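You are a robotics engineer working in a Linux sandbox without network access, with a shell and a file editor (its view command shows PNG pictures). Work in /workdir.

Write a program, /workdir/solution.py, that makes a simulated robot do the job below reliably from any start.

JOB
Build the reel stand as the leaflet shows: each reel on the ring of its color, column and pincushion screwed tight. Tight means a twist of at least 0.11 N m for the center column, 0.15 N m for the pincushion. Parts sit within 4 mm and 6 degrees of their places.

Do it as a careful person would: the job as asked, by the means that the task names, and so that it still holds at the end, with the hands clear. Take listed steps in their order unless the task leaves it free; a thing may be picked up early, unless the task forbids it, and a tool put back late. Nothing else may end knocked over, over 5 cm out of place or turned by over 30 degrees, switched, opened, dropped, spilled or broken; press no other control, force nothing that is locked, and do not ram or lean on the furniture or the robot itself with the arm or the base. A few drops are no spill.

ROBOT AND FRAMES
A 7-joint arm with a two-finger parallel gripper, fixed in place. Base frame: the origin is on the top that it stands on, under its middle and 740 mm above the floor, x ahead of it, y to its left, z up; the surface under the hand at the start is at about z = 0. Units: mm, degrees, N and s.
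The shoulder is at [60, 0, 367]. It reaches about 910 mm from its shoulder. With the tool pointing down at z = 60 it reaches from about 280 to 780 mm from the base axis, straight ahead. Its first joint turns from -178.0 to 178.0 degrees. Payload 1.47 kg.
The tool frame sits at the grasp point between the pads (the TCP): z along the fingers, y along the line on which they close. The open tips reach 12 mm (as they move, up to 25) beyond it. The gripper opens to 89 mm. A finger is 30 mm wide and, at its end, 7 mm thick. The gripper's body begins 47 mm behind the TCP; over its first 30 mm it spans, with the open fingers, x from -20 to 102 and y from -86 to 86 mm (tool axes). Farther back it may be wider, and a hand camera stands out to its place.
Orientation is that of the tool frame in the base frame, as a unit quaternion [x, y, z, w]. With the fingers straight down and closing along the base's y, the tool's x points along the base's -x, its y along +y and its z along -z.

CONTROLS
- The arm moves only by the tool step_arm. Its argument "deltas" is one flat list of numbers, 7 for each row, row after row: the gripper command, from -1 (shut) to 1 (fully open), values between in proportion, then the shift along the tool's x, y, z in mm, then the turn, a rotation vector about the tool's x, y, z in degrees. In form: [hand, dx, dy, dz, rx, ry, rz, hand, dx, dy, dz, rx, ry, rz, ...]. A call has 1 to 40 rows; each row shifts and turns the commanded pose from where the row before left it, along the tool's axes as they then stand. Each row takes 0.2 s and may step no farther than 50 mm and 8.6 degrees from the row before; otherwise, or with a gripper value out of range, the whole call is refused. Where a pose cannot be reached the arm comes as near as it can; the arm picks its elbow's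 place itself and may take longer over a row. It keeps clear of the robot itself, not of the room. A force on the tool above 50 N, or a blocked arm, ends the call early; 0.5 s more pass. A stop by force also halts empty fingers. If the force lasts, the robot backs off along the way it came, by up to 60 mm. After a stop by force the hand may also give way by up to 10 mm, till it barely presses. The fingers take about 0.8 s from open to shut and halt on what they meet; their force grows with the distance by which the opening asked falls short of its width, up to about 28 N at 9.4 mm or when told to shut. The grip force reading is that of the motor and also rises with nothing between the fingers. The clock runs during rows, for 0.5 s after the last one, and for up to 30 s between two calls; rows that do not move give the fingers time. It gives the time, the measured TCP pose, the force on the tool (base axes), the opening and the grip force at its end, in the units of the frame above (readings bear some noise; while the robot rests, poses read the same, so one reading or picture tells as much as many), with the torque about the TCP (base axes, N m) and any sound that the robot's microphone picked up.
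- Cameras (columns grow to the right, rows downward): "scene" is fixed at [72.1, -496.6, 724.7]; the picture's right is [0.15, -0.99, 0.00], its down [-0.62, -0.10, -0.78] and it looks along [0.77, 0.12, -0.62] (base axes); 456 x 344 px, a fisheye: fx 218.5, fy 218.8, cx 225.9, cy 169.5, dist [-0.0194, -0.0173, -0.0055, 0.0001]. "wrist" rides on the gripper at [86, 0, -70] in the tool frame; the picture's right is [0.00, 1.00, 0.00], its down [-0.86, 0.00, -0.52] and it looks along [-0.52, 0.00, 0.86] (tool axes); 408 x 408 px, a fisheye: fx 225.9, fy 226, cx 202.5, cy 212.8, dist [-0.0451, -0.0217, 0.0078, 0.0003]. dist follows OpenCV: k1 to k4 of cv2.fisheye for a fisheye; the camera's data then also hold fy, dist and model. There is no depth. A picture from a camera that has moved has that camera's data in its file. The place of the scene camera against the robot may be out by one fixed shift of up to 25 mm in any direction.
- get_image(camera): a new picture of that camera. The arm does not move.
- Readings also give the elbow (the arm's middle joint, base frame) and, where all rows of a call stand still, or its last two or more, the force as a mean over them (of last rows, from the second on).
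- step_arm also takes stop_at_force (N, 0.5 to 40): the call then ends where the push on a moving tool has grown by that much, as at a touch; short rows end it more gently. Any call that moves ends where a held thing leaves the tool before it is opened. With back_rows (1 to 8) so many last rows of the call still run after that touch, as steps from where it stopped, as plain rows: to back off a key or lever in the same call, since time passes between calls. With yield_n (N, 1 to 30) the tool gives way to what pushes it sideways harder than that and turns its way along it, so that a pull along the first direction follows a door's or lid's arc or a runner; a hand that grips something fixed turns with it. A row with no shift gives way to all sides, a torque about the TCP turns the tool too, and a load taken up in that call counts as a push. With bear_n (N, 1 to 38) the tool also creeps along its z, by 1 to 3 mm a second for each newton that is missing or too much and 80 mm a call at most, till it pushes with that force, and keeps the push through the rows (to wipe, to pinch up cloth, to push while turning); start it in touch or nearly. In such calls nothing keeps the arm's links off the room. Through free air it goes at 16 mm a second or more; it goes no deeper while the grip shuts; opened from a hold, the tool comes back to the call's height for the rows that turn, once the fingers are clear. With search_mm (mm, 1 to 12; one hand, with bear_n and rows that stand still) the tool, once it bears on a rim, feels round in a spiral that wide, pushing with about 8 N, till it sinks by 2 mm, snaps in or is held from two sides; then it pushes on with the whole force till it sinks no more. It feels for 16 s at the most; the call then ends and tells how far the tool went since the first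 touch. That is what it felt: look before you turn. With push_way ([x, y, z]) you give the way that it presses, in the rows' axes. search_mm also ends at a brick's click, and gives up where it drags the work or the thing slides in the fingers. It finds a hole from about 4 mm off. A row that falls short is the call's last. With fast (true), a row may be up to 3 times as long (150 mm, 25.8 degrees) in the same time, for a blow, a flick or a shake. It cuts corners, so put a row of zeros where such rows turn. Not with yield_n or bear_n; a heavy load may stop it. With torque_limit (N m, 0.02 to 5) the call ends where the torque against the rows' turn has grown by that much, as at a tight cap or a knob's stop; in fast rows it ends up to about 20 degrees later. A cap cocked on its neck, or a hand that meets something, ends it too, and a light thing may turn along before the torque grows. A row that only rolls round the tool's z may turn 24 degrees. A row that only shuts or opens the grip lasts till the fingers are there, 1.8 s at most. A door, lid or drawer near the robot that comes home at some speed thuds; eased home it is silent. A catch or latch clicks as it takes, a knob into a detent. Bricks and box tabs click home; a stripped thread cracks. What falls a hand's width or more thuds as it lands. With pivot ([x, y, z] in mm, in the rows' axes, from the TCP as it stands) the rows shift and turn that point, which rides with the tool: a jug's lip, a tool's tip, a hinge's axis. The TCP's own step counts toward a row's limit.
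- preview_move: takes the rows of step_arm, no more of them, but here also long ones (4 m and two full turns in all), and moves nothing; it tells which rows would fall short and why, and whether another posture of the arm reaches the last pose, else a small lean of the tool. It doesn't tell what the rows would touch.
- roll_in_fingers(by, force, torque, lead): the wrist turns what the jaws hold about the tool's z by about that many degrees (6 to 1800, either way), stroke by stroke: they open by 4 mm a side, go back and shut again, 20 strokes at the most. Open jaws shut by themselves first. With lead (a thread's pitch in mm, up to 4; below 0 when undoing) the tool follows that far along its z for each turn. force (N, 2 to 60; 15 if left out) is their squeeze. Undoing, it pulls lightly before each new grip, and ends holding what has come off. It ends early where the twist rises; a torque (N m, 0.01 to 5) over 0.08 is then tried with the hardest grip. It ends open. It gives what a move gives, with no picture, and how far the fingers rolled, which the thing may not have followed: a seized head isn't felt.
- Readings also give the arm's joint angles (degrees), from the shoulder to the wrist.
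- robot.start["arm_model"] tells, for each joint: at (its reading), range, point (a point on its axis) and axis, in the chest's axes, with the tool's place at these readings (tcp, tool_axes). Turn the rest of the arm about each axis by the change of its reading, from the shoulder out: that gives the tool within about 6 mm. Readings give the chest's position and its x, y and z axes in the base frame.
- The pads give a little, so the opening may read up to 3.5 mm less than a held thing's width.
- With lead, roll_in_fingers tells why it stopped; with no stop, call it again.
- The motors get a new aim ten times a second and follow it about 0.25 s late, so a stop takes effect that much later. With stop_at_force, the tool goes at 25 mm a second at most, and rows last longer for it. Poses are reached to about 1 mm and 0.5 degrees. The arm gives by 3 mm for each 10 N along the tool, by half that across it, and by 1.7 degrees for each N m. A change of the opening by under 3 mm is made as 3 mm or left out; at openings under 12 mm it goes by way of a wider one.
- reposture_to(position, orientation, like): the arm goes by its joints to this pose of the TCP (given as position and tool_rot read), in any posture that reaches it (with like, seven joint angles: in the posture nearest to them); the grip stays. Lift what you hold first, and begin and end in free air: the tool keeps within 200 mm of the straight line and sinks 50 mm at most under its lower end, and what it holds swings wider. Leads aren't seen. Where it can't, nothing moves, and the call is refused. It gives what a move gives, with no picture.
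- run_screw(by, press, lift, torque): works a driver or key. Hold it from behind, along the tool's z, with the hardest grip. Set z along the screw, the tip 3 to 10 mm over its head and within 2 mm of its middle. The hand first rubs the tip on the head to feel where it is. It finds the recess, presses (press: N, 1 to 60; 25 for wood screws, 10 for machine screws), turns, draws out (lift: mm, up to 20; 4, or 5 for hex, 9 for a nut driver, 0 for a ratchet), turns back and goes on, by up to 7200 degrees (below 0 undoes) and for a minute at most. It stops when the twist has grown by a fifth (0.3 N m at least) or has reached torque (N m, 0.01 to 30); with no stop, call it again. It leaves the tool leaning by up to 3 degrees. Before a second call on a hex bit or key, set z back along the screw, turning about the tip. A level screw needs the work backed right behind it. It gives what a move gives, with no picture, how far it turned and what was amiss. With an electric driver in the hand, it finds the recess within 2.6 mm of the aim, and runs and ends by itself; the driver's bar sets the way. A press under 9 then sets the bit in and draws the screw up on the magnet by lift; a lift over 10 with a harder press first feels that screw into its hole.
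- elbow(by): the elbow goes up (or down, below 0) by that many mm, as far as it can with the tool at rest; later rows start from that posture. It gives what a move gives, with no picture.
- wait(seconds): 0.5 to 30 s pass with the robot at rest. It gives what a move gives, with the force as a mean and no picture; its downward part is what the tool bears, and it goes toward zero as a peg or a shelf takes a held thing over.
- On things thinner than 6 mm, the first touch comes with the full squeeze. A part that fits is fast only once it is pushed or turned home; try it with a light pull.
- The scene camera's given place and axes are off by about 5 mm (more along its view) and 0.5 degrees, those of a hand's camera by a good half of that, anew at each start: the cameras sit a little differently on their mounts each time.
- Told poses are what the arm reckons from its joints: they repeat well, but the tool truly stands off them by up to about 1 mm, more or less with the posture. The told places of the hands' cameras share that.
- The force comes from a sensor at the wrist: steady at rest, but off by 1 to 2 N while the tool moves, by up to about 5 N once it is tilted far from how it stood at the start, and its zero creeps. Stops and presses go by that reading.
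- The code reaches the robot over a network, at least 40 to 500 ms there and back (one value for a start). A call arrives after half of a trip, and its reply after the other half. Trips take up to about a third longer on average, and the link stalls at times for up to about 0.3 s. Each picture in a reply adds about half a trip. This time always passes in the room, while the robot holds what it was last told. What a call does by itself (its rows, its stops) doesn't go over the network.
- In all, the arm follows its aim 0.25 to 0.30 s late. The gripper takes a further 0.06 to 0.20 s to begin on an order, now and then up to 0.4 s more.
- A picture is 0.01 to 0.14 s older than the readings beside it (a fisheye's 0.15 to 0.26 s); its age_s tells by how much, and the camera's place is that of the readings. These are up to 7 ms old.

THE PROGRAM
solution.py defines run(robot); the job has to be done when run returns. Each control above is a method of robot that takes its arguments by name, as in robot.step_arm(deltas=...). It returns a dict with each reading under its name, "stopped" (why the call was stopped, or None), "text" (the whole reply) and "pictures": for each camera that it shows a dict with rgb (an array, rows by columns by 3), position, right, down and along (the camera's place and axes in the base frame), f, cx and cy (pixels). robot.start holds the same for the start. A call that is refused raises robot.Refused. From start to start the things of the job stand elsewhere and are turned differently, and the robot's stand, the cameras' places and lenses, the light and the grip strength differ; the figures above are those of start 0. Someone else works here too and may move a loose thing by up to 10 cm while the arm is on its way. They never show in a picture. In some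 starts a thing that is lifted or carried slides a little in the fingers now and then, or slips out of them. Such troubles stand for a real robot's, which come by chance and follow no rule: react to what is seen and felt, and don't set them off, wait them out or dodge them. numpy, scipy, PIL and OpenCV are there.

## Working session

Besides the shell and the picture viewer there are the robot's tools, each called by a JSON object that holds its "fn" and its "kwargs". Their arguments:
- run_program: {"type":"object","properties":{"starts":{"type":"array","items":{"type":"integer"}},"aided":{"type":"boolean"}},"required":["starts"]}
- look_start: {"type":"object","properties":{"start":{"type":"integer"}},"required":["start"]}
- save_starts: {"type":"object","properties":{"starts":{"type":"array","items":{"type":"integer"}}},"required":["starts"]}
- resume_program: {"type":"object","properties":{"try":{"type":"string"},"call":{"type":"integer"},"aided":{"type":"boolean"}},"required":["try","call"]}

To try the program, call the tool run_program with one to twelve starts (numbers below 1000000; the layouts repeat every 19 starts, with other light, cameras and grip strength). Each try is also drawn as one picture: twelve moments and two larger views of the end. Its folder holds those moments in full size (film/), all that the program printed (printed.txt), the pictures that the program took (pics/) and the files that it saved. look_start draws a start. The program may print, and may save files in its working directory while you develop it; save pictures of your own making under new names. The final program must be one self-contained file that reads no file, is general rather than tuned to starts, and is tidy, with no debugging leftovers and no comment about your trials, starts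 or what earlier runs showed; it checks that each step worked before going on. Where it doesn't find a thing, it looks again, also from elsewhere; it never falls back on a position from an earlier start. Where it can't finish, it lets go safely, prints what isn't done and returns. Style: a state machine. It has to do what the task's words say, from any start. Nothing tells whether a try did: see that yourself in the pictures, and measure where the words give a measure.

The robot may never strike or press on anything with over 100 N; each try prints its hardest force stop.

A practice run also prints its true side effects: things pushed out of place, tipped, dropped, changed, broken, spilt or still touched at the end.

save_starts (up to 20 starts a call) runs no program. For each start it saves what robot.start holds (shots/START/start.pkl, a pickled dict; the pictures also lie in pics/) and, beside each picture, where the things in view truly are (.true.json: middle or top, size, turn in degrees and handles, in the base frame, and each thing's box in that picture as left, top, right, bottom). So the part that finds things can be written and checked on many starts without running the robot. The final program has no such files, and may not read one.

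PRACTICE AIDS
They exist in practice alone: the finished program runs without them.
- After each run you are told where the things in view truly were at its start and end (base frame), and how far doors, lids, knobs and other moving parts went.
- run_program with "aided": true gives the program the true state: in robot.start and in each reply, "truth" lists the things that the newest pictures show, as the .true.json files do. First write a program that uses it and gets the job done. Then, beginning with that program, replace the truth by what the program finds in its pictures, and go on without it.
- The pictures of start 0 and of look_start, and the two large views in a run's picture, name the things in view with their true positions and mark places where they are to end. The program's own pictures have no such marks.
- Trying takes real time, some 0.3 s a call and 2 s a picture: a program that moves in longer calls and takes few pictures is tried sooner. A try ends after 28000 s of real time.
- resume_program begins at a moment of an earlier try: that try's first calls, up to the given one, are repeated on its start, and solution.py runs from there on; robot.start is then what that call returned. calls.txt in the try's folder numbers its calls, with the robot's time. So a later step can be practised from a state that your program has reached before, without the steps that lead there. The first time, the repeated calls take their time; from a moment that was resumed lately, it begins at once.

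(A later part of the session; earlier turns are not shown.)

```bash
cd /workdir; cat src/g_room.py
```

```text
# ---------------------------------------------------------------- keeping clear

class Box:
    """A block, given by its middle, half of its sides, and its axes."""

    def __init__(self, middle, half, frame=np.eye(3)):
        self.middle, self.half, self.frame = np.array(middle, float), np.array(half, float), frame
        self.reach = length(self.half)

    def gap(self, points):
        over = abs((points - self.middle) @ self.frame) - self.half
        return length(np.maximum(over, 0)) + np.minimum(over.max(-1), 0)

    def hides(self, points, eye):
        start, rays = (eye - self.middle) @ self.frame, (points - eye) @ self.frame + 1e-9
        low, high = (-self.half - start) / rays, (self.half - start) / rays
        return np.maximum(np.minimum(low, high).max(-1), 0) < np.minimum(np.maximum(low, high).min(-1), 1)


PLINTH = Box([-1, 41, 84], [140, 173, 17])      # the slab that is part of the arm's base
MAST = Box([-100, 165, 500], [40, 40, 410])     # the pole on that slab


def lookout(yaw):
    """A posture that looks out over the table, with the arm drawn in as far as the mast lets it."""
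    return np.array([yaw, -29, 0, 148, 0, 41, 0]) + ramp(abs(yaw + 46), 28, 45) * np.array([0, -16, 0, 12, 0, 2, 0])


class Leaflet(Box):
    """The leaning sheet, given by the middle of its front edge and the heading in which it leans."""

    def __init__(self, front, yaw):
        leaning = turn(yaw * UP) @ turn([0, 28.4, 0])
        super().__init__(front + leaning @ [8, 0, 152], [8, 211, 152], leaning)
        self.front, self.yaw = front, yaw

    def moved(self, shift, spin):
        return Leaflet(self.middle + shift + turn(spin) @ (self.front - self.middle), self.yaw + spin[2])

    def fitted(self, views):
        leaflet = self
        for _ in range(2):
            leaflet = fit(leaflet, views, [8, 8, 0.01, 0.003, 0.003, 2], reaches=(9, 6, 3, 2))
        return leaflet

    def outline(self, view, others=()):
        signs = [[-1, -1, -1], [-1, 1, -1], [-1, 1, 1], [-1, -1, 1], [-1, -1, -1]]
        corners = self.middle + (self.half * signs) @ self.frame.T
        points = np.linspace(corners[:-1], corners[1:], 32)[1:-1].reshape(-1, 3)
        keep = view.shows(points)
        return points[keep], np.tile(unit(np.diff(corners, axis=0)), (30, 1))[keep]


def find_leaflet(views, centre):
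    """The leaning sheet of the leaflet's size that best fits the paper in the views."""
    plan = floor_plan(centre, 760, 8)
    paper = np.dstack([1.5 * agreement(views, PAPER, plan + h * UP) - agreement(views, TABLE, plan + h * UP)
                       for h in range(0, 241, 40)])
    middle, found = len(plan) // 2, []
    for yaw in np.arange(0, 360, 1.5):
        turned = cv2.warpAffine(paper, cv2.getRotationMatrix2D((middle, middle), -yaw, 1), paper.shape[:2])
        strip, end = cv2.blur(turned, (51, 1)), cv2.blur(turned, (5, 1))
        sheet = np.mean([np.roll(strip[..., k], -max(3 * k, 2), 0) for k in (0, *range(7))], 0)
        front = np.mean([np.roll(strip[..., 0], k, 0) for k in (1, 3)], 0)
        sides = np.mean([np.roll(end[..., k], (-3 * k, side), (0, 1)) for k in range(4) for side in (-29, 29)], 0)
        score = sheet - 2 * np.maximum(0.3 - sheet, 0) - 0.2 * front - 0.24 * sides
        i, j = np.unravel_index(score.argmax(), score.shape)
        edge = plan[middle, middle] + turn(yaw * UP) @ [8 * (i - middle), 8 * (j - middle), 0]
        found.append((score[i, j], edge, yaw))
    return Leaflet(*max(found, key=lambda f: f[0])[1:]).fitted(views)


class Ground:
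    """Where the table is bare, as the views around a centre show it."""

    def __init__(self, views, centre):
        plan = floor_plan(centre, 600, 10)
        self.corner = plan[0, 0]
        self.bare = (blur(agreement(views, TABLE, plan), 0.7) > 0.55).astype(np.float32)
        self.spots = plan[::2, ::2][cv2.erode(self.bare, np.ones((9, 9)), borderValue=0)[::2, ::2] > 0]

    def height(self, points):
        """The height that the ground may have under these points."""
        return 12 * (1 - sample(self.bare, (points - self.corner)[..., 1::-1] / 10))


def clearance(points, things, pads=0.0):
    """For each set of padded points, its least distance from the things, up to 30."""
    gaps = np.full(points.shape[:-1], 200.0)
    for thing in things:
        near = ((points - thing.middle) ** 2).sum(-1) < (thing.reach + 60) ** 2
        gaps[near] = np.minimum(gaps[near], thing.gap(points[near]))
    return np.minimum((gaps - pads).min(-1), 30)


def hand_points(opening, held=None):
    """Points on the hand and on what it holds, in the tool frame, and a padding for each."""
    parts = [block_points(block, 6 if k in (0, 1, 4, 5) else 15) for k, block in enumerate(hand_blocks(opening))]
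    pads = [np.full(len(part), 0.0 if k in (0, 1, 4, 5) else 5.0) for k, part in enumerate(parts)]
    if held:
        parts.append(held.place + held.shape.rims[:, 0] @ held.frame.T)
        pads.append(np.zeros(len(parts[-1])))
    return np.vstack(parts), np.hstack(pads)


def between_pads(held):
    """A body (tool frame) as the closing fingers leave it: centred between the pads and flat against them."""
    flat = held.axis * [1, 0, 1]
    return held.moved(-held.middle * [0, 1, 0], unit(np.cross(held.axis, flat)) * angle(held.axis, flat))


def posed(points, places, frames):
    """Points of the tool frame in the base frame, for each pose of the hand."""
    return places[:, None] + points @ frames.swapaxes(1, 2)


def tip_heights(places, frames, opening):
    """The height of the lowest corner of the finger tips, for each pose of the hand."""
    tips = np.vstack([block_points(block, 30) for block in hand_blocks(opening)[[0, 4]]])
    return posed(tips, places, frames)[..., 2].min(1)


FIT, STAND_UP, SHIFT = range(3)             # what a part is picked up for
OVERTURNED = 110                            # a part tilted more than this is laid on its side first


class Grasp:
    """A pose of the hand at a body. Lean is the angle between the two, held the body in the tool frame."""

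    def __init__(self, cost, lean, place, frame, joints, opening, body):
        self.cost, self.lean, self.place, self.frame = cost, lean, place, frame
        self.joints, self.opening, self.held = joints, opening, body.within(place, frame)


class Room:
    """What is known to stand on the table, and which poses of the arm suit it."""

    def __init__(self, chain, scene_camera):
        self.chain, self.camera = chain, Box(scene_camera, [30, 30, 30])
        self.stand = self.leaflet = self.rack = self.ground = None
        self.loose, self.walls = [], []
        self.failed = []                    # poses of the hand that did not work out

    @property
    def screens(self):
        """The fixed things that are cut out of the pictures."""
        return [PLINTH] + [self.leaflet] * bool(self.leaflet)

    def fence(self):
        """Shuts the work place off: behind the leaflet, under the shelf over it, and far to both sides of the foot."""
        frame, foot = turn(self.leaflet.yaw * UP), self.stand.foot.place
        self.walls = [self.camera, Box(self.leaflet.front + frame @ [400, 0, 400], [200, 900, 400], frame),
                      Box(foot + frame @ [280, 0, 700], [200, 900, 100], frame),
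                      *(Box(foot + frame @ [0, side * 810, 400], [900, 200, 400], frame) for side in (-1, 1))]

    def bodies(self, skip=None):
        """The parts, on the stand or loose."""
        return [body for body in (self.stand.parts if self.stand else []) + self.loose if body is not skip]

    def things(self, skip=None):
        """All that the arm has to keep clear of."""
        return [MAST] + self.screens + self.walls + [self.rack] * bool(self.rack) + self.bodies(skip)

    def arm_clearance(self, joints):
        """How far forearm and wrist keep from the table and the things on it, and the whole arm from the mast."""
        points = self.chain.forward(joints)[0]
        flange = points[:, 7] + 190 * unit(points[:, 6] - points[:, 7])
        links = np.concatenate([np.linspace(points[:, 3], points[:, 5], 7, axis=1),
                                np.linspace(points[:, 5], flange, 3, axis=1)], 1)
        whole = np.concatenate([np.linspace(points[:, 1], points[:, 2], 6, axis=1), links], 1)
        things = [thing for thing in self.things() if thing not in (PLINTH, MAST)]
        return np.min([clearance(links, things, 58.0), links[..., 2].min(1) - 70,
                       length((whole - MAST.middle)[..., :2]).min(1) - 72], 0)

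    def hand_clearance(self, places, frames, opening, skip=None):
        """The distance of the hand from the things, and of all but its finger tips from the ground."""
        hand, pads = hand_points(opening)
        points = posed(hand, places, frames)
        above = (points[..., 2] - self.ground.height(points))[:, pads > 0].min(1)
        return np.minimum(clearance(points, self.things(skip), pads), above - 3)

    def postures(self, places, frames, now):
        """Joint angles for these poses and how awkward each is; without end where it is out of reach."""
        joints, reached = self.chain.inverse(places, frames)
        cost = abs(joints - now).max(1) / 200 + (joints[:, 6] / 140) ** 8 + (joints[:, 4] / 70) ** 2
        for shift in (0, -60 * frames[:, :, 2], np.maximum(190 - places[:, 2:], 0) * UP):
            raised, reaches = self.chain.inverse(places + shift, frames, joints)
            reached &= reaches & (raised[:, 3] > 28)
            cost += (ramp(raised[:, 3], 166, 178) + ramp(raised[:, 3], 60, 30)) / 2 + abs(raised[:, 2]) / 60
            cost += ramp(raised[:, 3], FOLDED - 3.5, FOLDED - 0.5)
        for place, frame in self.failed:
            alike = ramp(length(turn_between(frame, frames)), 30, 10)
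            cost += alike * np.interp(length(places - place), [10, 25, 70, 80], [8, 4, 4, 0])
        return joints, np.where(reached & (self.arm_clearance(joints) > 8), cost, np.inf)

    def vantage(self, target, distance, floor, earlier, now, held=None, opening=OPEN):
        """A pose from which the camera sees the target, from another side than the earlier eyes did."""
        yaws, leans, more = combos(np.arange(0, 360, 20), (-35, -20, -8, 5, 20, 35), (0, 70)).T
        frames, (hand, pads) = tool_frame(yaws, leans), hand_points(opening, held)
        ways = frames @ SIGHT
        places = target - (distance + more)[:, None] * ways - frames @ CAMERA
        back = np.maximum(0, floor + 8 - posed(hand, places, frames)[..., 2].min(1)) / -ways[:, 2]
        places = places - back[:, None] * ways
        eyes = places + frames @ CAMERA
        joints, cost = self.postures(places, frames, now)
        repeats = sum(5 * ramp(angle(ways, target - eye), 45, 0) for eye in earlier)
        cost += abs(leans) / 30 + (more + back) / 60 + repeats
        probes = target + np.array([[0, 0, 0], [12, 0, 0], [-12, 0, 0], [0, 12, 0], [0, -12, 0]])[:, None] + 0 * eyes
        for thing in self.things():
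            if thing.gap(target) > 8:
                cost += sum(thing.hides(probe, eyes) for probe in probes) * (1.5 if thing in self.screens else 0.5)
        for k in np.argsort(cost)[:np.isfinite(cost).sum()]:
            if clearance(places[k] + hand @ frames[k].T, self.things(), pads) > 20:
                return places[k], frames[k], joints[k]
        raise Trouble("no place to look from")

    def route(self, start, goal, hand, pads, floor):
        """Postures for the arm to swing through from start to goal. The way is raised till it is clear; if that
        does not help, the arm is drawn in before it swings round."""
        direct = np.linspace(start, goal, int((abs(goal - start) / [45, 45, 45, 45, 90, 50, 150]).max()) + 2)
        drawn_in = np.tile([0.0, -27, 0, 160, 0, 47, 0], (len(direct), 1))
        drawn_in[:, [0, 6]] = np.clip(direct[:, [0, 6]] + direct[:, [2, 4]], -160, 160)
        low, high = np.sort(self.chain.forward(direct)[0][[0, -1], 7, 2])
        for way, ceiling in ((direct, max(high, HIGH) + 60), (np.vstack([start, drawn_in, goal]), 520)):
            for height in np.arange(low, ceiling, 20):
                postures = np.vstack([start, self.chain.raised(way, height), goal])
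                if self.is_clear(postures, hand, pads, floor):
                    return postures[1:][abs(np.diff(postures, axis=0)).max(1) > 0.3]
        raise Trouble("no clear way for the arm")

    def is_clear(self, postures, hand, pads, floor):
        """Whether the arm and its hand keep off all things while they swing through these postures.
        But for the first and the last leg, the hand also stays above the floor."""
        path = np.linspace(postures[:-1], postures[1:], 12, axis=1).reshape(-1, 7)
        links, _, frames = self.chain.forward(path)
        swept = posed(hand, links[:, 7], frames)
        if swept[12:-12, :, 2].min() < floor:
            return False
        for gaps in (self.arm_clearance(path), clearance(swept, self.walls, pads) + 20):
            if gaps.min() < min(gaps[0] - 4, gaps[-1] - 4, 5):
                return False
        gaps = clearance(swept, [thing for thing in self.things() if thing not in self.walls], pads)
        first, last = np.minimum([gaps[0] - 3, gaps[-1] - 3], 14)
        return gaps[:12].min() > first and gaps[-12:].min() > last and gaps[12:-12].min() > max(min(first, last), 8)

    def grasps(self, body, step, views, now):
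        """Ways to take a body, the best first."""
        flips = [body.axis] + [-body.axis] * (body.shape is ROD or body.shape in REELS.values())
        ways = []
        for axis in flips:
            frame = turn(bearing(axis) * UP) @ turn([0, angle(axis, UP), 0])
            widest = 150 if body.tilt > OVERTURNED and len(flips) == 1 else 90
            leans = sorted(range(-widest, widest + 1, 15), key=abs)
            yaws, leans, heights = combos(np.arange(0, 360, 10), leans, step.grips).T
            frames = frame @ tool_frame(yaws, leans)
            places = body.middle + np.outer(heights - body.shape.height / 2, axis)
            ways += [(p, f, lean, axis, step.grips.index(h)) for p, f, lean, h in zip(places, frames, leans, heights)
                     if f[2, 2] < -0.3 and abs(f[2, 1]) < (0.75 if abs(axis[2]) > 0.5 else 0.55)]
        places, frames, leans, axes, ranks = (np.array(column) for column in zip(*ways))
        ground = body.lowest + (7 if body.shape is PLATE else 0.7 if body.shape is ROD else 2)
        rises = UP - frames[:, :, 1] * frames[:, 2:, 1]
        places += np.maximum(0, ground - tip_heights(places, frames, step.width + 6))[:, None] * rises / rises[:, 2:]
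        line = body.place + np.outer(np.arange(0, 61.0 if body.shape is COLUMN else body.shape.height), body.axis)
        local = (line - places[:, None]) @ frames
        cover = ((abs(local[..., 0]) < 15) & (abs(local[..., 2] - tip_reach(step.width) + 18) < 18)).sum(1)
        joints, cost = self.postures(places, frames, now)
        cost += (abs(leans) / 25 + angle(frames[:, :, 2], -UP) / 45 + 0.2 * ranks + 2 * ramp(cover, 22, 4)
                 + 3 * abs(frames[:, 2, 1]))
        cost += 0.06 * length((places - body.middle)[:, :2]) * (abs(body.axis[2]) < 0.5)
        prints = posed(hand_points(step.width + 15)[0], places, frames)
        low = prints[..., 2] < 8
        doubt = np.zeros(low.shape)
        doubt[low] = ramp(agreement(views, TABLE, prints[low] * [1, 1, 0] + 4 * UP), 0.5, 0.2)
        cost += (8 if body.shape is ROD else 1) * doubt.max(1)
        cost[cover < 4] = np.inf
        keep, found = np.flatnonzero(np.isfinite(cost)), []
        for opening in (min(step.width + 15, OPEN), step.width + 8):
            hand, pads = hand_points(opening)
            gaps = self.hand_clearance(places[keep], frames[keep], opening, body)
            good = (gaps > 0) & (clearance(posed(hand, places[keep], frames[keep]), [body], pads / 2) > 1)
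            for k, gap in zip(keep[good], gaps[good]):
                held = Body(body.shape, body.middle - body.shape.height / 2 * axes[k],
                            body.frame if body.shape.fold else tipped(axes[k]))
                total = cost[k] + 2.5 * ramp(gap, 12, 1) + (opening < step.width + 9)
                found.append(Grasp(total, leans[k], places[k], frames[k], joints[k], opening, held))
        return sorted(found, key=lambda grasp: grasp.cost)

    def way_out(self, grasp, body):
        """The shift that frees a grasped body from under an overhang, so that it can be lifted; or None."""
        hand, pads = hand_points(grasp.opening, grasp.held)
        points, rises = grasp.place + hand @ grasp.frame.T, np.outer(np.arange(10, 100, 15), UP)[:, None]
        if clearance(points + rises, [PLINTH], pads).min() > 4:
            return np.zeros(3)
        slides, ways = combos((12, 20, 30, 45), bearing(-grasp.frame[:, 2]) + np.array([-30, 0, 30])).T
        shifts = slides[:, None] * (heading(ways) + 0.3 * UP)
        gaps = [clearance(points + shift + rises, self.things(body), pads).min() for shift in shifts]
        return shifts[np.argmax(gaps)] if max(gaps) > 2 else None

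    def placings(self, held, width, goals, now, skip=None):
        """The best of the goals (bodies) for a held part: its cost, the goal, and the hand's pose and joints there."""
        frames = np.array([goal.frame @ held.frame.T for goal in goals])
        places = np.array([goal.place for goal in goals]) - frames @ held.place
        falls = np.maximum(0, -tip_heights(places, frames, width))
        places += np.outer(falls, UP)
        joints, cost = self.postures(places, frames, now)
        gaps = self.hand_clearance(places, frames, width + 9, skip)
        cost = np.where(gaps > 0, cost + 2.5 * ramp(gaps, 12, 0) + falls / 2, np.inf)
        cost += [(goal.tilt > 60) * angle(goal.axis, (SHOULDER - goal.place) * [1, 1, 0]) / 40 for goal in goals]
        sights = np.linspace(places + frames @ CAMERA, places + frames @ held.place, 30, axis=1)[:, 10:27]
        screens = [body for body in self.bodies(skip) if body.gap(goals[0].middle) > 6 and body.shape is not FOOT]
        cost += sum(1.2 * ramp(clearance(sights + rise * UP, screens), 12, 0) for rise in (0, 30))
        k = cost.argmin()
        return cost[k], goals[k].moved(falls[k] * UP), places[k], frames[k], joints[k]

    def home(self, step):
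        """The part of a step at its final place on the stand."""
        return Body(step.shape, step.spot + step.home * UP).carried(self.stand.foot.place, self.stand.foot.frame)

    def seats(self, step):
        """The part of a step where it is let go on the stand, turned in all the ways that fit."""
        spins = range(0, 360, 120 if step.shape.fold else 10)
        return [self.home(step).moved((step.rest - step.home) * UP, spin * UP) for spin in spins]

    def berths(self, body, near, skip=None):
        """A body, tilted as it is, on the best free spots of the table between the arm's base and the wall."""
        spots, found, inward = self.ground.spots, [], heading(self.leaflet.yaw)
        room = np.min([thing.gap(spots + 25 * UP) for thing in self.things(skip)], 0)
        cost = length(spots - near) / 400 + 3 * ramp(room, 110, 30)
        cost += 1.5 * ramp((spots - self.leaflet.front) @ inward, -60, 20)
        cost += abs(length(spots - SHOULDER * [1, 1, 0]) - (560 if body.tilt > 60 else 440)) / 80
        cost += 20 * ramp((spots - SHOULDER) @ inward, -20, -40)
        for _ in range(4):
            spot = spots[cost.argmin()]
            cost += 3 * (length(spots - spot) < 70)
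            found += [body.moved((spot - body.middle) * [1, 1, 0] - body.lowest * UP, spin * UP)
                      for spin in np.arange(0, 360, 20) + bearing(SHOULDER - spot) - bearing(body.axis)]
        return found

    def goals(self, purpose, step, held, place, frame, skip=None):
        """Where a held part may go: on the stand, upright on the table, or elsewhere on the table as it lies."""
        if purpose == FIT:
            return self.seats(step)
        part = Body(held.shape, place) if purpose == STAND_UP else held.carried(place, frame)
        if part.tilt > OVERTURNED:
            leaned = [held.carried(place, tool_frame(0, lean)) for lean in range(-70, 71, 2)]
            part = min(leaned, key=lambda body: abs(body.tilt - 86))
        return self.berths(part, place, skip)

    def plan(self, body, step, views, now):
        """The best grasp of a body, what it is taken for, and the shift that frees it; or None."""
        upright = Body(step.shape, step.grips[0] * UP, turn([180, 0, 0]))
        again = 1.5 + 3 * step.pickups + min(self.placings(upright, step.width, self.seats(step), now, body)[0], 5)
        purposes = [(FIT, 0, step.lean), (STAND_UP, again, 50 if body.shape is not ROD else -1),
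                    (SHIFT, again + 2 + 4 * step.pickups, 180)]
        options = [(grasp.cost + extra, purpose, grasp) for grasp in self.grasps(body, step, views, now)
                   for purpose, extra, lean in purposes if abs(grasp.lean) <= lean]
        best, tried = (np.inf,), set()
        for cost, purpose, grasp in sorted(options, key=lambda option: option[0]):
            kind = (purpose, grasp.lean, round(grasp.held.place[2] / 3))
            if cost < best[0] and kind not in tried and (shift := self.way_out(grasp, body)) is not None:
                tried.add(kind)
                goals = self.goals(purpose, step, grasp.held, grasp.place, grasp.frame, body)
                cost += self.placings(grasp.held, step.width, goals, now, body)[0]
                best = min(best, (cost, grasp, purpose, shift), key=lambda plan: plan[0])
        return best[1:] if best[0] < np.inf else None

    def presses(self, body, now):
        """Poses of the shut hand with its tips on top of a body, their joints, and how awkward each is."""
        lying, crests = body.tilt > 60, []
        for along in (0, -0.3, 0.3) if lying else (0,):
            plumb = body.middle + along * body.shape.height * body.axis + np.outer(np.arange(0, body.reach, 0.5), UP)
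            crests.append(plumb[body.gap(plumb) < 0.5][-1])
        which, yaws, leans, sides = combos(range(len(crests)), np.arange(0, 360, 20),
                                           (0, -20, 20, -40, 40, -60, 60), (0, -4, 4)).T
        frames, touch = tool_frame(yaws, leans), np.c_[-15 * np.sign(leans), sides, tip_reach(0) + 0 * sides]
        places = np.array(crests)[which.astype(int)] - (frames @ touch[..., None])[..., 0]
        joints, cost = self.postures(places, frames, now)
        gaps = self.hand_clearance(places, frames, 0, body)
        cost += abs(leans) / 15 + abs(sides) / 4 + (which > 0) + 2 * ramp(gaps, 8, 0)
        keep = (gaps > 0) & np.isfinite(cost)
        return places[keep], frames[keep], joints[keep], cost[keep]

    def tug(self, body, now):
        """The press and the shift that best drag a body into the open.
        A body that lies rolls by half of a sideways shift."""
        places, frames, joints, cost = self.presses(body, now)
        spans, ways = combos((26, 40, 60), np.arange(0, 360, 20) + bearing(body.axis)).T
        shifts = spans[:, None] * heading(ways)
        rolls = (shifts - np.outer(shifts @ body.axis, body.axis)) * (body.tilt > 60)
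        rims = body.place + body.shape.rims[::7, 0] @ body.frame.T + (shifts - rolls / 2)[:, None]
        room = np.min([thing.gap(rims) for thing in self.things(body)], 0).clip(max=30)
        room += 50 * ramp(length((rims - SHOULDER)[..., :2]), 100, 240)
        room -= self.ground.height(rims) * 4 / body.shape.radius
        cost = cost[:, None] + abs(frames[:, :, 1] @ rolls.T) / 10 + spans / 30 - (room.mean(1) + room.min(1)) / 3
        cost += 100 * (length(rolls) > 27)
        for k, j in zip(*np.unravel_index(cost.argsort(axis=None)[:300], cost.shape)):
            way = places[k] + np.outer((0.3, 0.6, 1), shifts[j])
            if self.hand_clearance(way, frames[[k] * 3], 0, body).min() > 0:
                return places[k], frames[k], joints[k], shifts[j]
        raise Trouble("the hand cannot get at it")
```

```bash
cd /workdir; cat src/d_shape.py src/e_parts.py
```

```text
# ---------------------------------------------------------------- shapes

class Shape:
    """A turned part. Its profile runs from the middle of the bottom to the middle of the top, as rows of
    radius, height and the tone of the face that begins there. Discs are flat marks: x, y, height, radius, tone.
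    The cue is the spot that shows best: tone, place and size. Rests are the ways it may lie: tilt, number of
    directions and heights of what it may lie on. A match above sure needs no second guess. Fold tells how often
    its marks repeat in one turn."""

    def __init__(self, name, profile, cue, rests, sure, discs=(), fold=0):
        self.name, self.cue, self.rests, self.sure, self.fold = name, cue, rests, sure, fold
        corners, tones = np.array([row[:2] for row in profile], float), [row[2] for row in profile]
        self.corners, (self.radius, self.height) = corners, corners.max(0)
        runs = np.diff(corners, axis=0)
        normals = unit(runs[:, ::-1] * [1, -1])
        rims, sides, spots = [], [], []
        for k, (radius, height) in enumerate(corners[:-1]):
            if radius > 0:
                ways = self.around(radius)
                sharp = angle(normals[k - 1], normals[k]) > 50 or tones[k - 1] != tones[k]
                rims += [(radius * w + height * UP, np.cross(UP, w),
                          *(n[0] * w + n[1] * UP for n in normals[k - 1:k + 1]), sharp * UP) for w in ways]
            count = int(abs(runs[k, 1]) / 3.5)
            sides += [(*(corners[k] + runs[k] * (i + 0.5) / count), *normals[k]) for i in range(count)]
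            count = int(length(runs[k]) / 9) + 1
            for r, h in corners[k] + np.outer((np.arange(count) + 0.5) / count, runs[k]) if tones[k] else ():
                spots += [(r * w + h * UP, normals[k, 0] * w + normals[k, 1] * UP, tones[k])
                          for w in self.around(r / 2.5)]
        for x, y, height, radius, tone in discs:
            centre = np.array([x, y, height])
            rims += [(centre + radius * w, np.cross(UP, w), UP, UP, UP) for w in self.around(radius)]
            spots += [(centre + share * radius * w, UP, tone)
                      for w in self.around(radius / 2.5) for share in (0.5, 0.87) if tone]
        self.rims, self.sides = np.array(rims), np.array(sides).reshape(-1, 4)
        self.spots, self.spot_tones = np.array([s[:2] for s in spots]), np.array([s[2] for s in spots])
        section = np.vstack([corners, corners[::-1] * [-1, 1]]).astype(np.float32)
        radii, heights = np.arange(0, self.radius + 20, 0.5), np.arange(-20, self.height + 20, 0.5)
        self.gaps = np.float32([[-cv2.pointPolygonTest(section, (r, h), True) for r in radii] for h in heights])

    @staticmethod
    def around(radius):
        """Level directions, the more the wider the circle."""
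        return heading(np.linspace(0, 360, int(np.clip(1.8 * radius, 10, 60)), endpoint=False))

    def gap(self, points):
        """Distance of points (own frame) from the surface, below zero inside."""
        at = np.stack([np.hypot(points[..., 0], points[..., 1]), points[..., 2] + 20], -1)
        near = np.clip(at, 0, (np.array(self.gaps.shape[::-1]) - 1.01) / 2)
        return sample(self.gaps, 2 * near) + length(at - near)

    def outline(self, eye):
        """Points and tangents of the edges that face an eye (all in the own frame)."""
        points, tangents, before, after, sharp = self.rims.swapaxes(0, 1)
        first, second = (((eye - points) * n).sum(1) > 0 for n in (before, after))
        keep = (first != second) | (first & (sharp[:, 2] > 0))
        points, tangents = [points[keep]], [tangents[keep]]
        r, h, outward, upward = self.sides.T
        cosine = (r - upward * (eye[2] - h) / outward) / (np.hypot(*eye[:2]) + 1e-9)
        r, h, outward, upward, cosine = np.c_[self.sides, cosine][abs(cosine) < 1].T[..., None]
        for side in (-1, 1):
            ways = heading(bearing(eye) + side * np.degrees(np.arccos(cosine[:, 0])))
            points.append(r * ways + h * UP)
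            tangents.append(outward * UP - upward * ways)
        return np.vstack(points), np.vstack(tangents)


class Body:
    """A shape at a pose: place is the middle of its bottom, the frame's z its axis."""

    def __init__(self, shape, place, frame=np.eye(3)):
        self.shape, self.place, self.frame, self.axis = shape, np.array(place, float), frame, frame[:, 2]
        self.middle, self.top = self.at(shape.height / 2), self.at(shape.height)
        self.tilt, self.reach = angle(self.axis, UP), np.hypot(shape.radius, shape.height / 2)
        self.lowest = self.place[2] + (shape.corners @ [-np.hypot(*self.axis[:2]), self.axis[2]]).min()

    def at(self, height):
        return self.place + height * self.axis

    def moved(self, shift, spin=np.zeros(3)):
        """This body shifted, and turned about its middle."""
        frame = turn(spin) @ self.frame
        return Body(self.shape, self.middle + shift - self.shape.height / 2 * frame[:, 2], frame)

    def within(self, place, frame):
        """This body's pose in the axes of another frame."""
        return Body(self.shape, (self.place - place) @ frame, frame.T @ self.frame)

    def carried(self, place, frame):
        """The reverse of within."""
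        return Body(self.shape, place + frame @ self.place, frame @ self.frame)

    def gap(self, points):
        return self.shape.gap((points - self.place) @ self.frame)

    def hides(self, points, eye):
        """Which points this body covers as seen from an eye."""
        rays, reach = unit(eye - points), self.reach
        closest = ((self.middle - points) * rays).sum(1)
        hidden = (length(points + closest[:, None] * rays - self.middle) < reach) & (closest > -reach)
        steps = np.maximum(closest[hidden, None] - reach, 1.0) + np.arange(0, 2 * reach, 3.0)
        hidden[hidden] = (self.gap(points[hidden, None] + steps[..., None] * rays[hidden, None]) < -0.3).any(1)
        return hidden

    def in_sight(self, view, points, others):
        """Which points a view shows, with this body and the others in the way."""
        keep = view.shows(points)
        for body in (self, *others):
            keep[keep] = ~body.hides(points[keep], view.eye)
        return keep

    def outline(self, view, others=()):
        """Points and tangents of the edges that a view should show."""
        points, tangents = (p @ self.frame.T for p in self.shape.outline((view.eye - self.place) @ self.frame))
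        keep = self.in_sight(view, points + self.place, others)
        return points[keep] + self.place, tangents[keep]

    def surface(self, view, others=()):
        """Points and tones of the faces that a view should show."""
        points, normals = self.shape.spots.swapaxes(0, 1) @ self.frame.T
        points = points + self.place
        keep = (unit(view.eye - points) * normals).sum(1) > 0.25
        keep[keep] = self.in_sight(view, points[keep], others)
        return points[keep], self.shape.spot_tones[keep]


class Stand:
    """The foot and the parts on it, seen and moved as one body."""

    def __init__(self, parts):
        self.parts, self.foot, self.shape, self.middle = parts, parts[0], parts[0].shape, parts[0].middle

    def moved(self, shift, spin=np.zeros(3)):
        rotation = turn(spin)
        return Stand([Body(p.shape, self.middle + shift + rotation @ (p.place - self.middle), rotation @ p.frame)
                      for p in self.parts])

    def gather(self, method, view, others):
        found = [method(p, view, [b for b in (*self.parts, *others) if b is not p]) for p in self.parts]
        return [np.concatenate(column) for column in zip(*found)]

    def outline(self, view, others=()):
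        return self.gather(Body.outline, view, others)

    def surface(self, view, others=()):
        return self.gather(Body.surface, view, others)


def fit(body, views, slack, others=(), reaches=(5, 3, 2, 2), axes=np.eye(3)):
    """Shifts and turns a body till its outline lies on the edges in the views. Slack tells how far it may
    well go: three shifts and three turns, along the given axes."""
    start, total, scale = body, np.zeros(6), np.kron(np.eye(2), axes) * slack
    for reach in reaches if views else ():
        rates, offsets, weights = [], [], []
        for view in views:
            points, tangents = body.outline(view, others)
            pixels, normals = view.trace(points, tangents)
            offset, weight = view.nearest_edges(pixels, normals, reach)
            rate = (view.pixel_rates(points) * normals[:, None]).sum(2)
            rates.append(np.hstack([rate, np.radians(np.cross(points - body.middle, rate))]) @ scale)
            offsets.append(offset)
            weights.append(weight)
        rates, offsets, weights, step = np.vstack(rates), np.hstack(offsets), np.hstack(weights), np.zeros(6)
        for width in (reach, reach / 2, reach / 3, reach / 4):
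            trust = rates.T * weights / (1 + ((offsets - rates @ step) / width) ** 2)
            step = np.linalg.solve(trust @ rates + np.eye(6), trust @ offsets - total)
        total += step
        body = start.moved(*(scale @ total).reshape(2, 3))
    return body


def calibrate(foot, views, mount):
    """Finds how the camera sits on its mount, and the foot's pose, from views of the foot from several sides."""
    for reach in (9, 6, 3, 2):
        edges = []
        for view in views:
            points, tangents = foot.outline(view)
            flat = (points[:, 2] > foot.top[2] - 0.5) & (length(points - foot.top) < 70)
            pixels, normals = view.trace(points[flat], tangents[flat])
            offset, weight = view.nearest_edges(pixels, normals, reach)
            edges.append((points[flat] - foot.place, pixels + offset[:, None] * normals, normals * weight[:, None]))

        def misses(x):
            found = [x[:6] / [4, 4, 4, 1, 1, 1]]
            for view, (points, pixels, normals) in zip(views, edges):
                view.remount(x[:6])
                expected = view.pixels(foot.place + [*x[6:8], 0] + points @ turn(x[8] * UP).T)
                found.append(((expected - pixels) * normals).sum(1))
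            return np.hstack(found)

        x = least_squares(misses, np.r_[mount, 0, 0, 0], loss="soft_l1", f_scale=reach / 6).x
        mount, foot, error = x[:6], foot.moved([*x[6:8], 0], x[8] * UP), np.median(abs(misses(x)))
    return mount, foot, error


# ---------------------------------------------------------------- the parts

RINGS = {GREEN: 41 * heading(0), RED: 41 * heading(120), BLUE: 41 * heading(240)}       # in the foot's frame
PEG = 65 * heading(180)
DECK = 26.2                                 # height of the foot's top
LEVELS = (0, 8, DECK)                       # table, board, foot

FOOT = Shape("foot", [(0, 0, 0), (83, 0, 0), (86, 4, 0), (84, 13, 0), (78.5, DECK, 0), (0, DECK, 0)],
             cue=(GREEN, RINGS[GREEN] + DECK * UP, 12), rests=[(0, 48, [0])], sure=0.8,
             discs=[(*at[:2], DECK, 22.4, tone) for tone, at in RINGS.items()], fold=1)
COLUMN = Shape("centre column",
               [(0, 0, BROWN), (12.9, 0, BROWN), (12.9, 13, BROWN), (11.6, 16, BROWN), (12.4, 22, BROWN),
                (12, 47, BROWN), (11, 54, BROWN), (12.9, 57.5, BROWN), (12.9, 61.5, BROWN),
                (3.3, 61.5, BRASS), (3.3, 90, BRASS), (0, 90, 0)],
               cue=(BRASS, 76 * UP, 4), sure=0.7,
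               rests=[(90, 40, LEVELS), (0, 1, LEVELS), (78, 30, [0]), (101, 30, [0])])
ROD = Shape("rod", [(0, 0, BRASS), (2, 0, BRASS), (3, 2, BRASS), (3, 85, BRASS), (2, 87, BRASS), (0, 87, 0)],
            cue=(BRASS, 44 * UP, 3), sure=0.42,
            rests=[(0, 1, [9]), (90, 60, LEVELS), (83, 60, [0]), (70, 60, [0])])
REELS = {tone: Shape(f"{name} reel",
                     [(0, 0, DARK), (5.1, 0, PALE), (17.2, 0, 0), (17.2, 3.5, 0), (16.4, 3.5, tone),
                      (16.4, 42.5, 0), (17.2, 42.5, 0), (17.2, 46, PALE), (5.1, 46, DARK), (0, 46, 0)],
                     cue=(tone, 23 * UP, 9), sure=0.75,
                     rests=[(0, 1, LEVELS), (90, 24, LEVELS),
                            (15, 8, [0]), (35, 12, [0]), (55, 16, [0]), (76, 20, [0])])
         for tone, name in ((GREEN, "green"), (RED, "red"), (BLUE, "blue"))}
THIMBLE = Shape("thimble", [(0, 0, 0), (9.8, 0, 0), (9, 3, 0), (7.7, 18, WHITE), (5.5, 21, WHITE), (0, 22, 0)],
                cue=(WHITE, 20 * UP, 4), sure=0.63,
                rests=[(0, 1, LEVELS), (96, 16, LEVELS), (22, 8, [0]), (180, 1, LEVELS)])
PLATE = Shape("top plate",
              [(0, 0, BROWN), (52.3, 0, BROWN), (52.3, 6, BROWN), (16.7, 6, BROWN), (16.7, 18, BROWN),
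               (4.4, 18, DARK), (0, 18, 0)],
              cue=(DARK, 6 * UP, 3), sure=0.75,
              rests=[(0, 8, (17, 8, 0)), (12, 12, (0, 8)), (25, 16, (0, 8))],
              discs=[(*at[:2], 6, 4.4, 0) for at in RINGS.values()], fold=3)
CUSHION = Shape("pincushion",
                [(0, 0, DARK), (3.8, 0, BROWN), (15, 0, BROWN), (26.3, 7.6, BROWN), (25.8, 17.5, RED),
                 (27.5, 22.5, RED), (27.5, 29.5, RED), (22.3, 38.3, RED), (5.8, 44.4, GREEN), (0, 45, 0)],
                cue=(RED, 28 * UP, 14), sure=0.8,
                rests=[(0, 1, LEVELS), *((tilt, 18, (0, 8)) for tilt in (15, 34, 60, 85, 120, 160)), (180, 1, LEVELS)])


class Step:
    """One part of the leaflet and how it is put on.

    Its bottom meets the stand at the height entry and ends at the height home, over spot. It is gripped at one
    of the heights grips, where it is width wide, with the hand leaning against its axis by lean at most. Its
    hole is felt for in steps of play. A screwed part rests on its thread at the height rest. It needs the twist
    tight, and is twisted up to firm, so that it is at the end of its thread."""

    def __init__(self, name, shape, spot, entry, home, grips, width, lean, play,
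                 rest=None, lead=0.0, tight=0.0, firm=0.0):
        self.name, self.shape, self.spot, self.entry, self.home = name, shape, spot, entry, home
        self.grips, self.width, self.lean, self.play = grips, width, lean, play
        self.rest, self.lead, self.tight, self.firm = rest or home, lead, tight, firm
        self.failures, self.pickups, self.twist = 0, 0, 0.0


def leaflet_steps():
    """The steps in the order of the leaflet."""
    middle = np.zeros(3)
    return [Step("centre column", COLUMN, middle, entry=41, home=DECK, grips=(52, 42, 32), width=25.5, lean=0,
                 play=1.4, rest=30, lead=1.5, tight=0.11, firm=0.36),
            *(Step(f"rod for the {REELS[tone].name}", ROD, at, entry=DECK, home=10, grips=(72, 80, 58, 44), width=6.1,
                   lean=90, play=1.5) for tone, at in RINGS.items()),
            *(Step(REELS[tone].name, REELS[tone], at, entry=97, home=DECK, grips=(40, 30, 48), width=33.4,
                   lean=30, play=2.2) for tone, at in RINGS.items()),
            Step("thimble", THIMBLE, PEG, entry=41, home=DECK, grips=(30, 22), width=17.9, lean=45, play=3.0),
            Step("top plate", PLATE, middle, entry=116, home=86, grips=(32.5,), width=33.8, lean=0, play=1.4),
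            Step("pincushion", CUSHION, middle, entry=116, home=104, grips=(28, 20), width=55.1, lean=0,
                 play=1.4, rest=111.5, lead=1.25, tight=0.15, firm=0.28)]
```

```bash
cd /workdir; cat src/f_find.py; cat dev/hook.py; cat dev/s.sh dev/l.sh
```

```text
# ---------------------------------------------------------------- finding things

SLIDING = [4, 4, 0.01, 0.003, 0.003, 4]     # slack of a thing that stands flat


def agreement(views, tone, points):
    """The share of the views that show this tone at these points."""
    total, seen = 0, 0.5
    for view in views:
        pixels = view.pixels(points)
        total, seen = total + sample(view.tones[tone], pixels), seen + sample(view.usable, pixels)
    return total / seen


def floor_plan(centre, reach, step):
    """A square grid of points on the table."""
    span = np.arange(-reach, reach + 1, step)
    return combos(centre[0] + span, centre[1] + span, [0]).reshape(len(span), len(span), 3)


def edge_match(body, views, others=(), shifts=np.zeros((1, 3))):
    """How well the edges in the views follow a body's outline, up to 1, for each of some small shifts."""
    total, count = np.zeros(len(shifts)), 12
    for view in views:
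        points, tangents = body.outline(view, others)
        pixels, normals = view.trace(points, tangents)
        doubled = np.stack([normals[:, 0] ** 2 - normals[:, 1] ** 2, 2 * normals.prod(1)], 1)
        grain = sample(view.soft_grain, pixels + np.tensordot(shifts, view.pixel_rates(points), (1, 1)))
        total, count = total + (grain * doubled).sum((1, 2)), count + len(pixels)
    return total / count


def match(body, views, others=(), shifts=np.zeros((1, 3))):
    """How well the views show a body's edges and colours, from 0 to about 1, for each of some small shifts."""
    tones = {}
    for view in views:
        points, expected = body.surface(view, others)
        pixels = view.pixels(points) + np.tensordot(shifts, view.pixel_rates(points), (1, 1))
        for tone in set(expected):
            tones.setdefault(tone, []).append(sample(view.tones[tone], pixels[:, expected == tone]))
    shares = {tone: np.hstack(found).mean(1) for tone, found in tones.items()}
    colour = (shares.get(body.shape.cue[0], 0) + np.mean(list(shares.values()) or [0], 0)) / 2
    return 0.75 * edge_match(body, views, others, shifts) + 0.45 * colour


def best_views(views, point, count):
    """The nearest views that show a point."""
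    return sorted((v for v in views if v.shows(point)), key=lambda v: length(v.eye - point))[:count]


def shown_twice(views, point):
    return len(best_views(views, point, 2)) > 1


def on_bare_top(views, points):
    """How well the views agree that these points lie on the table or on a board."""
    return np.minimum(1, agreement(views, TABLE, points) + agreement(views, BROWN, points))


def amid_three(peaks, radius):
    """How well each cell of a grid lies in the middle of three peaks that are evenly spaced on a circle."""
    peaks = cv2.dilate(peaks, np.ones((2, 2)))
    shifts = (-radius * heading(np.arange(0, 360, 5))[:, :2]).round().astype(int)
    rolled = np.array([np.roll(peaks, shift, (0, 1)) for shift in shifts])
    return blur(rolled.reshape(3, -1, *peaks.shape).min(0).max(0), 0.8)


def seeds(shape, views, centre, reach, others):
    """Places where the views agree on the shape's cue, the best first."""
    tone, spot, size = shape.cue
    step = 3 if size < 6 else 6
    plan = floor_plan(centre, reach, step)
    ground = 0.2 + blur(on_bare_top(views, plan + 4 * UP), (shape.radius + 15) / step) ** 2
    levels = {round((level + heading(tilt) @ [spot[2], 0.8 * shape.radius, 0]) / 8) * 8
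              for tilt, _, supports in shape.rests for level in supports}
    found = []
    for level in levels:
        share = agreement(views, tone, plan + level * UP)
        peaks = (blur(share, size / step * 0.7) - blur(share, size / step * 3)) * ground
        if shape is PLATE:
            peaks = amid_three(peaks, 41 / step)
        for i, j in np.argwhere((peaks == cv2.dilate(peaks, np.ones((5, 5)))) & (peaks > 0.02)):
            found.append((peaks[i, j], plan[i, j] + level * UP))
    places = []
    for _, place in sorted(found, key=lambda f: -f[0])[:300]:
        if all(length((place - p)[:2]) > 10 for p in places) and all(body.gap(place) > 2 for body in others):
            places.append(place)
    return places


def settle(body, views, others=()):
    """Fits a body that is roughly placed. One that stands upright keeps its height."""
    if body.shape is PLATE:
        turned = [body.moved(0, spin * body.axis) for spin in range(0, 120, 6)]
        body = max(turned, key=lambda b: match(b, views, others)[0])
    for _ in range(2):
        body = fit(body, views, SLIDING if body.tilt < 0.5 and body.shape is not ROD else [4, 4, 2, 4, 4, 4], others)
    return body


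def seat_in_fingers(part, view, place, frame, others, sag):
    """The pose of a held part, which may have slid or turned. A turn about its own axis or a slide downward, or
    along sag (the way that was down before), is readily believed; any other change has to match much better."""
    slides = combos(np.arange(-9, 9.1, 1.5), [0], np.arange(-15, 24.1, 1.5)) @ frame.T
    spins = [spin * part.axis for spin in (np.arange(-16, 17, 2) if part.shape.fold else [0])]
    swings = [side * swing * frame[:, 1] for swing in (*range(3, 24, 3), *range(24, 61, 6)) for side in (-1, 1)]
    lever = part.middle - place - 10 * frame[:, 2]
    turned = [part.moved((turn(spin) - np.eye(3)) @ lever, spin) for spin in spins + swings]
    swung = np.arange(len(turned))[:, None] >= len(spins)
    moved = swung | (length(slides) > 1.6)
    odd = swung | moved & (np.minimum(angle(slides, -UP), angle(slides, sag)) > 14)
    scores = np.array([match(body, [view], others, slides) for body in turned])
    scores -= 0.002 * (length(slides) + length(np.array(spins + swings))[:, None]) * (1 + odd) + 0.04 * slides.any(1)
    scores -= odd * (0.03 + 0.012 * abs(slides @ unit(part.middle - view.eye)))
    slid = (scores - 0.08 - 0.15 * odd)[moved].max() > max(scores[~moved].max(), 0.15)
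    k, j = np.unravel_index(np.where(moved == slid, scores, -1).argmax(), scores.shape)
    part = turned[k].moved(slides[j])
    if slid:
        return fit(part, [view], [0.3, 0.1, 0.4, 0.1, 0.3, 1], others, (3, 2, 2), frame)
    return fit(part, [view], [0.1, 0.1, 0.03, 0.02, 0.05, 1], others, (3, 2, 2), frame) if part.shape.fold else part


def search(shape, seed, views, others, rests):
    """The pose of a shape that best explains the views, with its cue near the seed, and its score."""
    span = np.arange(-12, 12.1, 3 if shape.radius > 5 else 2)
    tried = []
    for tilt, count, supports in rests:
        for yaw in np.arange(count) * 360 / count / (shape.fold if shape.fold and not tilt else 1):
            frame = turn(yaw * UP) @ turn([0, tilt, 0])
            body = Body(shape, seed - frame @ shape.cue[1], frame)
            body = body.moved(-body.lowest * UP)
            for levels in [supports] if count > 1 else np.reshape(supports, (-1, 1)):
                shifts = combos(span, span, levels)
                scores = match(body, views, shifts=shifts)
                tried.append((scores.max() + 0.03 * (not tilt), body.moved(shifts[scores.argmax()])))
    fitted = []
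    for _, body in sorted(tried, key=lambda t: -t[0])[:3]:
        if body.tilt > 60:
            slides = np.outer(np.linspace(-0.5, 0.5, 31) * shape.height, body.axis * [1, 1, 0])
            body = body.moved(slides[match(body, views, others, slides).argmax()])
        body = settle(body, views, others)
        below, ring = body.middle * [1, 1, 0] + 4 * UP, heading(np.arange(0, 360, 15))
        bare = on_bare_top(views, below + (shape.radius + 22) * ring).mean()
        doubt = (body.lowest < -5) + 0.02 * (body.tilt > 3) + 0.3 * ramp(bare, 0.4, 0.1)
        if shape is THIMBLE:
            doubt += agreement(views, WHITE, below + 22 * ring).mean()
        fitted.append((match(body, views, others)[0] - doubt, body))
    return max(fitted, key=lambda f: f[0])


def find(shape, views, centre, reach, others=(), wanted=1):
    """The best matches of a shape within reach of a centre, with their scores. Its usual way to lie is tried first."""
    places, found = seeds(shape, views, centre, reach, others)[:4 + 3 * wanted], []
    for rests in (shape.rests[:1], shape.rests):
        for seed in places:
            sure = [body for score, body in found if score > shape.sure]
            if len(sure) < wanted and all(body.gap(seed) > 8 for body in sure) and best_views(views, seed, 1):
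                score, body = search(shape, seed, best_views(views, seed, 4), others, rests)
                if all(other.gap(body.middle) > 0 for other in others):
                    found.append((score, body))
    found.sort(key=lambda f: -f[0])
    return [f for k, f in enumerate(found) if all(f[1].gap(better.middle) > 3 for _, better in found[:k])]




# ================= dev hook =================
HELD = []; RESUME = None
import copy, pickle, time, traceback, sys, os
np.set_printoptions(precision=1, suppress=True, linewidth=200)
class Spy:
    def __init__(s, robot):
        s.r, s.start, s.Refused, s.rec, s.truth, s.t, s.n = robot, robot.start, robot.Refused, [], robot.start.get('truth'), 0, 0
    def __getattr__(s, name):
        f = getattr(s.r, name)
        def call(**k):
            try: o = f(**k)
            except s.Refused as e:
                s.rec.append((name, str(e))); LOG('   REFUSED', name, str(e)[:80]); raise
            s.n += 1; s.t = o.get('t', s.t); r = dict(o)
            if o.get('pictures'):
                s.truth = o.get('truth'); r['pictures'] = {c: dict(p, rgb=cv2.imencode('.png', p['rgb'])[1]) for c, p in o['pictures'].items()}
            if o.get('stopped'): LOG('   stop', name, o['stopped'][:70], np.array(o['position']), np.array(o['contact_force']), np.round(o['wrist_torque'], 2).tolist(), o['width'])
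            for l in o.get('text', '').split('\n'):
                if 'sound' in l or 'heard' in l or 'rolled' in l: LOG('   ', l[:160])
            s.rec.append((name, r)); return o
        return call
LINES = []
def LOG(*a):
    LINES.append(' '.join(f'{x:.2f}' if isinstance(x, float) else str(x) for x in a))
    if os.environ.get('ECHO'): sys.__stdout__.write(LINES[-1] + '\n')
TN = {'foot': 'stand foot', 'centre column': 'center column', 'rod': 'brass rod', 'thimble': 'thimble', 'top plate': 'top plate', 'pincushion': 'pincushion'}
def vs_truth(spy, b):
    L = [t for t in spy.truth or [] if t['name'] == TN.get(b.shape.name, 'cotton reel')]
    if not L: return ''
    c = b.middle + 7.5 * UP * (b.shape is FOOT); t = min(L, key=lambda t: length(c - t['centre']))
    return f"T{c - t['centre']} tilt {b.tilt:.0f}/{t['tilt']}"
def in_tool(spy, arm, b):
    L = [t for t in spy.truth or [] if t['name'] == TN.get(b.shape.name, 'cotton reel')]
    if not L: return ''
    t = min(L, key=lambda t: length(b.middle - t['centre'])); return (t['centre'] - arm.place) @ arm.frame
_print = print
def print(*a):
    LOG('##', *a)
    if 'Not done' in str(a[0]) or 'built' in str(a[0]): _print(*a)
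class Dev(Job):
    def run(self):
        state = self.resumed() if RESUME else self.find_foot
        while state:
            LOG(f'[{self.robot.n} {self.robot.t:.0f}s]', state.__name__, self.steps[0].name if self.steps else '')
            try: state = state()
            except Exception as trouble:
                if not isinstance(trouble, (Trouble, self.robot.Refused)): LOG(traceback.format_exc()); _print(traceback.format_exc()[-500:])
                state = None if state == self.park else self.note(trouble)
        print(f"Not done: {', '.join(step.name for step in self.steps)}." if self.steps else "The reel stand is built.")
    def resumed(self):
        d, r = RESUME, self.room; SH = {s.name: s for s in [FOOT, COLUMN, ROD, THIMBLE, PLATE, CUSHION, *REELS.values()]}; B = lambda t: Body(SH[t[0]], t[1], t[2])
        r.stand = Stand([B(t) for t in d['stand']]); r.loose = [B(t) for t in d['loose']] + [B(t) for t in d.get('extra', [])]
        r.leaflet = Leaflet(*d['leaflet']); r.rack = d['rack'] and Box(*d['rack']); r.ground = Ground.__new__(Ground); r.ground.__dict__.update(d['ground']); r.fence()
        self.hue = d.get('hue', np.array([.135, -.24])); self.mount, self.floor, self.steps = d['mount'], CRUISE, self.steps[-d['left']:]; LOG('  mount', np.round(self.mount, 2).tolist())
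        self.arm.hand = float(np.clip(2 * self.arm.width / OPEN - 1, -1, 1))
        if 'prepare' in d: exec(d['prepare'], globals(), dict(self=self))
        if d.get('held'): self.held, self.arm.hand = Body(self.step.shape, *d['held']), -1.0
        if d.get('only'): self.steps = self.steps[:d['only']]
        return getattr(self, d.get('state', 'begin_step'))
    def measure_foot(self):
        r = Job.measure_foot(self); LOG('  hue', self.hue.round(2).tolist()); LOG('  mount', np.round(self.mount, 2).tolist(), len(self.views), vs_truth(self.robot, self.room.stand.foot), [(l.front, round(l.yaw)) for l in self.room.screens[1:]]); return r
    def survey(self):
        r = Job.survey(self); LOG('  loose', [(b.shape.name[:4], b.middle.round().astype(int).tolist(), round(b.tilt)) for b in self.room.loose]); return r
    def pick(self):
        LOG('  part', self.part.middle, vs_truth(self.robot, self.part))
        r = Job.pick(self)
        if self.held: LOG('  held', self.held.middle, round(angle(self.held.axis, -UP), 1), 'w', self.arm.width, 'purpose', self.purpose, self.arm.joints.round())
        else: LOG('## DRAG')
        return r
    def refit_held(self, view):
        h = self.held; p = Job.refit_held(self, view); tt = in_tool(self.robot, self.arm, p)
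        HELD.append((self.robot.n, self.step.name, h.place, h.frame, self.mount, 1))
        if len(tt) and length(tt - h.middle) > 2.3: LOG('## SLID', (tt - h.middle).round().astype(int), 'left %.0f' % length(tt - self.held.middle))
        elif len(tt) and length(tt - self.held.middle) > 2.3: LOG('## BADFIT', (tt - self.held.middle).round().astype(int))
        LOG('  inhand', self.held.middle - h.middle, turn_between(np.eye(3), self.held.frame @ h.frame.T), 'm', float(match(p, [view])[0]), vs_truth(self.robot, p)); return p
    def refit_stand(self, views, others=()):
        s = self.room.stand; ok = Job.refit_stand(self, views, others); n = self.room.stand
        LOG('  stand', (n.middle - s.middle)[:2], round(turn_between(s.foot.frame, n.foot.frame)[2], 1), 'm', float(match(n, views, [*others, *self.room.loose])[0]), ok, vs_truth(self.robot, n.foot)); return ok
    def refit_rods(self, views):
        Job.refit_rods(self, views); R = [r for r in self.room.stand.parts if r.shape is ROD]
        if R: LOG('  rods', *[f'{(r.top - r.place)[:2]} {vs_truth(self.robot, r)}' for r in R])
    def gauge(self, goal):
        h = self.held; Job.gauge(self, goal); LOG('## GAUGE', (self.held.place - h.place).round(1))
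    def lower(self, goal, mouth):
        Job.lower(self, goal, mouth); LOG('  lower: mouth', mouth[:2], 'above', float(self.held.carried(self.arm.place, self.arm.frame).place[2] - self.step.rest))
    def let_go(self):
        LOG('  letgo', self.held.carried(self.arm.place, self.arm.frame).place if self.held else '', self.arm.joints.round()); Job.let_go(self)
_find = find
def find(shape, *a, **k):
    r = _find(shape, *a, **k); LOG('   find', shape.name, [(round(float(s), 2), b.middle.round().astype(int).tolist(), round(b.tilt)) for s, b in r[:3]]); return r
_match = match
def match(body, views, *a, **k):
    r = _match(body, views, *a, **k); f = sys._getframe(1).f_code.co_name
    if f in ('pick', 'check', 'review', 'refit_loose') and len(r) == 1: LOG('   match', f, body.shape.name, float(r[0]))
    return r
def run(robot):
    if RESUME: robot.start.update(arm_model=RESUME['model'], pictures={'scene': {'position': RESUME['cam']}})
    spy = Spy(robot); t0 = time.process_time()
    try: Dev(spy).run()
    except Exception:
        LOG(traceback.format_exc()); _print(traceback.format_exc()[-700:])
    LOG('cpu', round(time.process_time() - t0))
    if not os.environ.get('REPLAY'):
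        open('log.txt', 'w').write('\n'.join(LINES) + '\n'); pickle.dump((robot.start, spy.rec), open('rec.pkl', 'wb')); pickle.dump(HELD, open('held.pkl', 'wb'))
#!/bin/sh
# short view of a run's log
for r in "$@"; do for f in /workdir/runs/$r*/log.txt; do echo "== $f" | cut -d/ -f4
grep -E "^##|Trace|Error|cpu|heard|sound|purpose [12]|passed its|blocked|leav" $f | grep -v "mouth.*above -\?[0-3]\.[0-9]*$" | sed 's/ mm and / /; s/ degrees off//; s/: in place,/ ok/; s/rod for the/rod/; s/^## //; s/  */ /g; s/ ok [0-2]\.[0-9] [0-2]\.[0-9]/ ok/; s/tightened with //; s/^ *held.*purpose/P/' | cut -c1-90 | uniq -c | sed 's/^ *1 //; s/^ *//' | tr '\n' ';'; echo; done; done
#!/bin/sh
# l.sh run pattern lines
awk "/$2/{p=1} p" /workdir/runs/$1*/log.txt | grep -v "match refit_loose" | sed 's/: the force on the tool changed by as much as was aske\?d\?//; s/stop step_arm stopped in/stop/; s/-0\. /0 /g; s/0\. /0 /g; s/-\?0\.\]/0]/g; s/  */ /g; s/true in tool/tt/' | cut -c1-150 | head -${3:-30}
```

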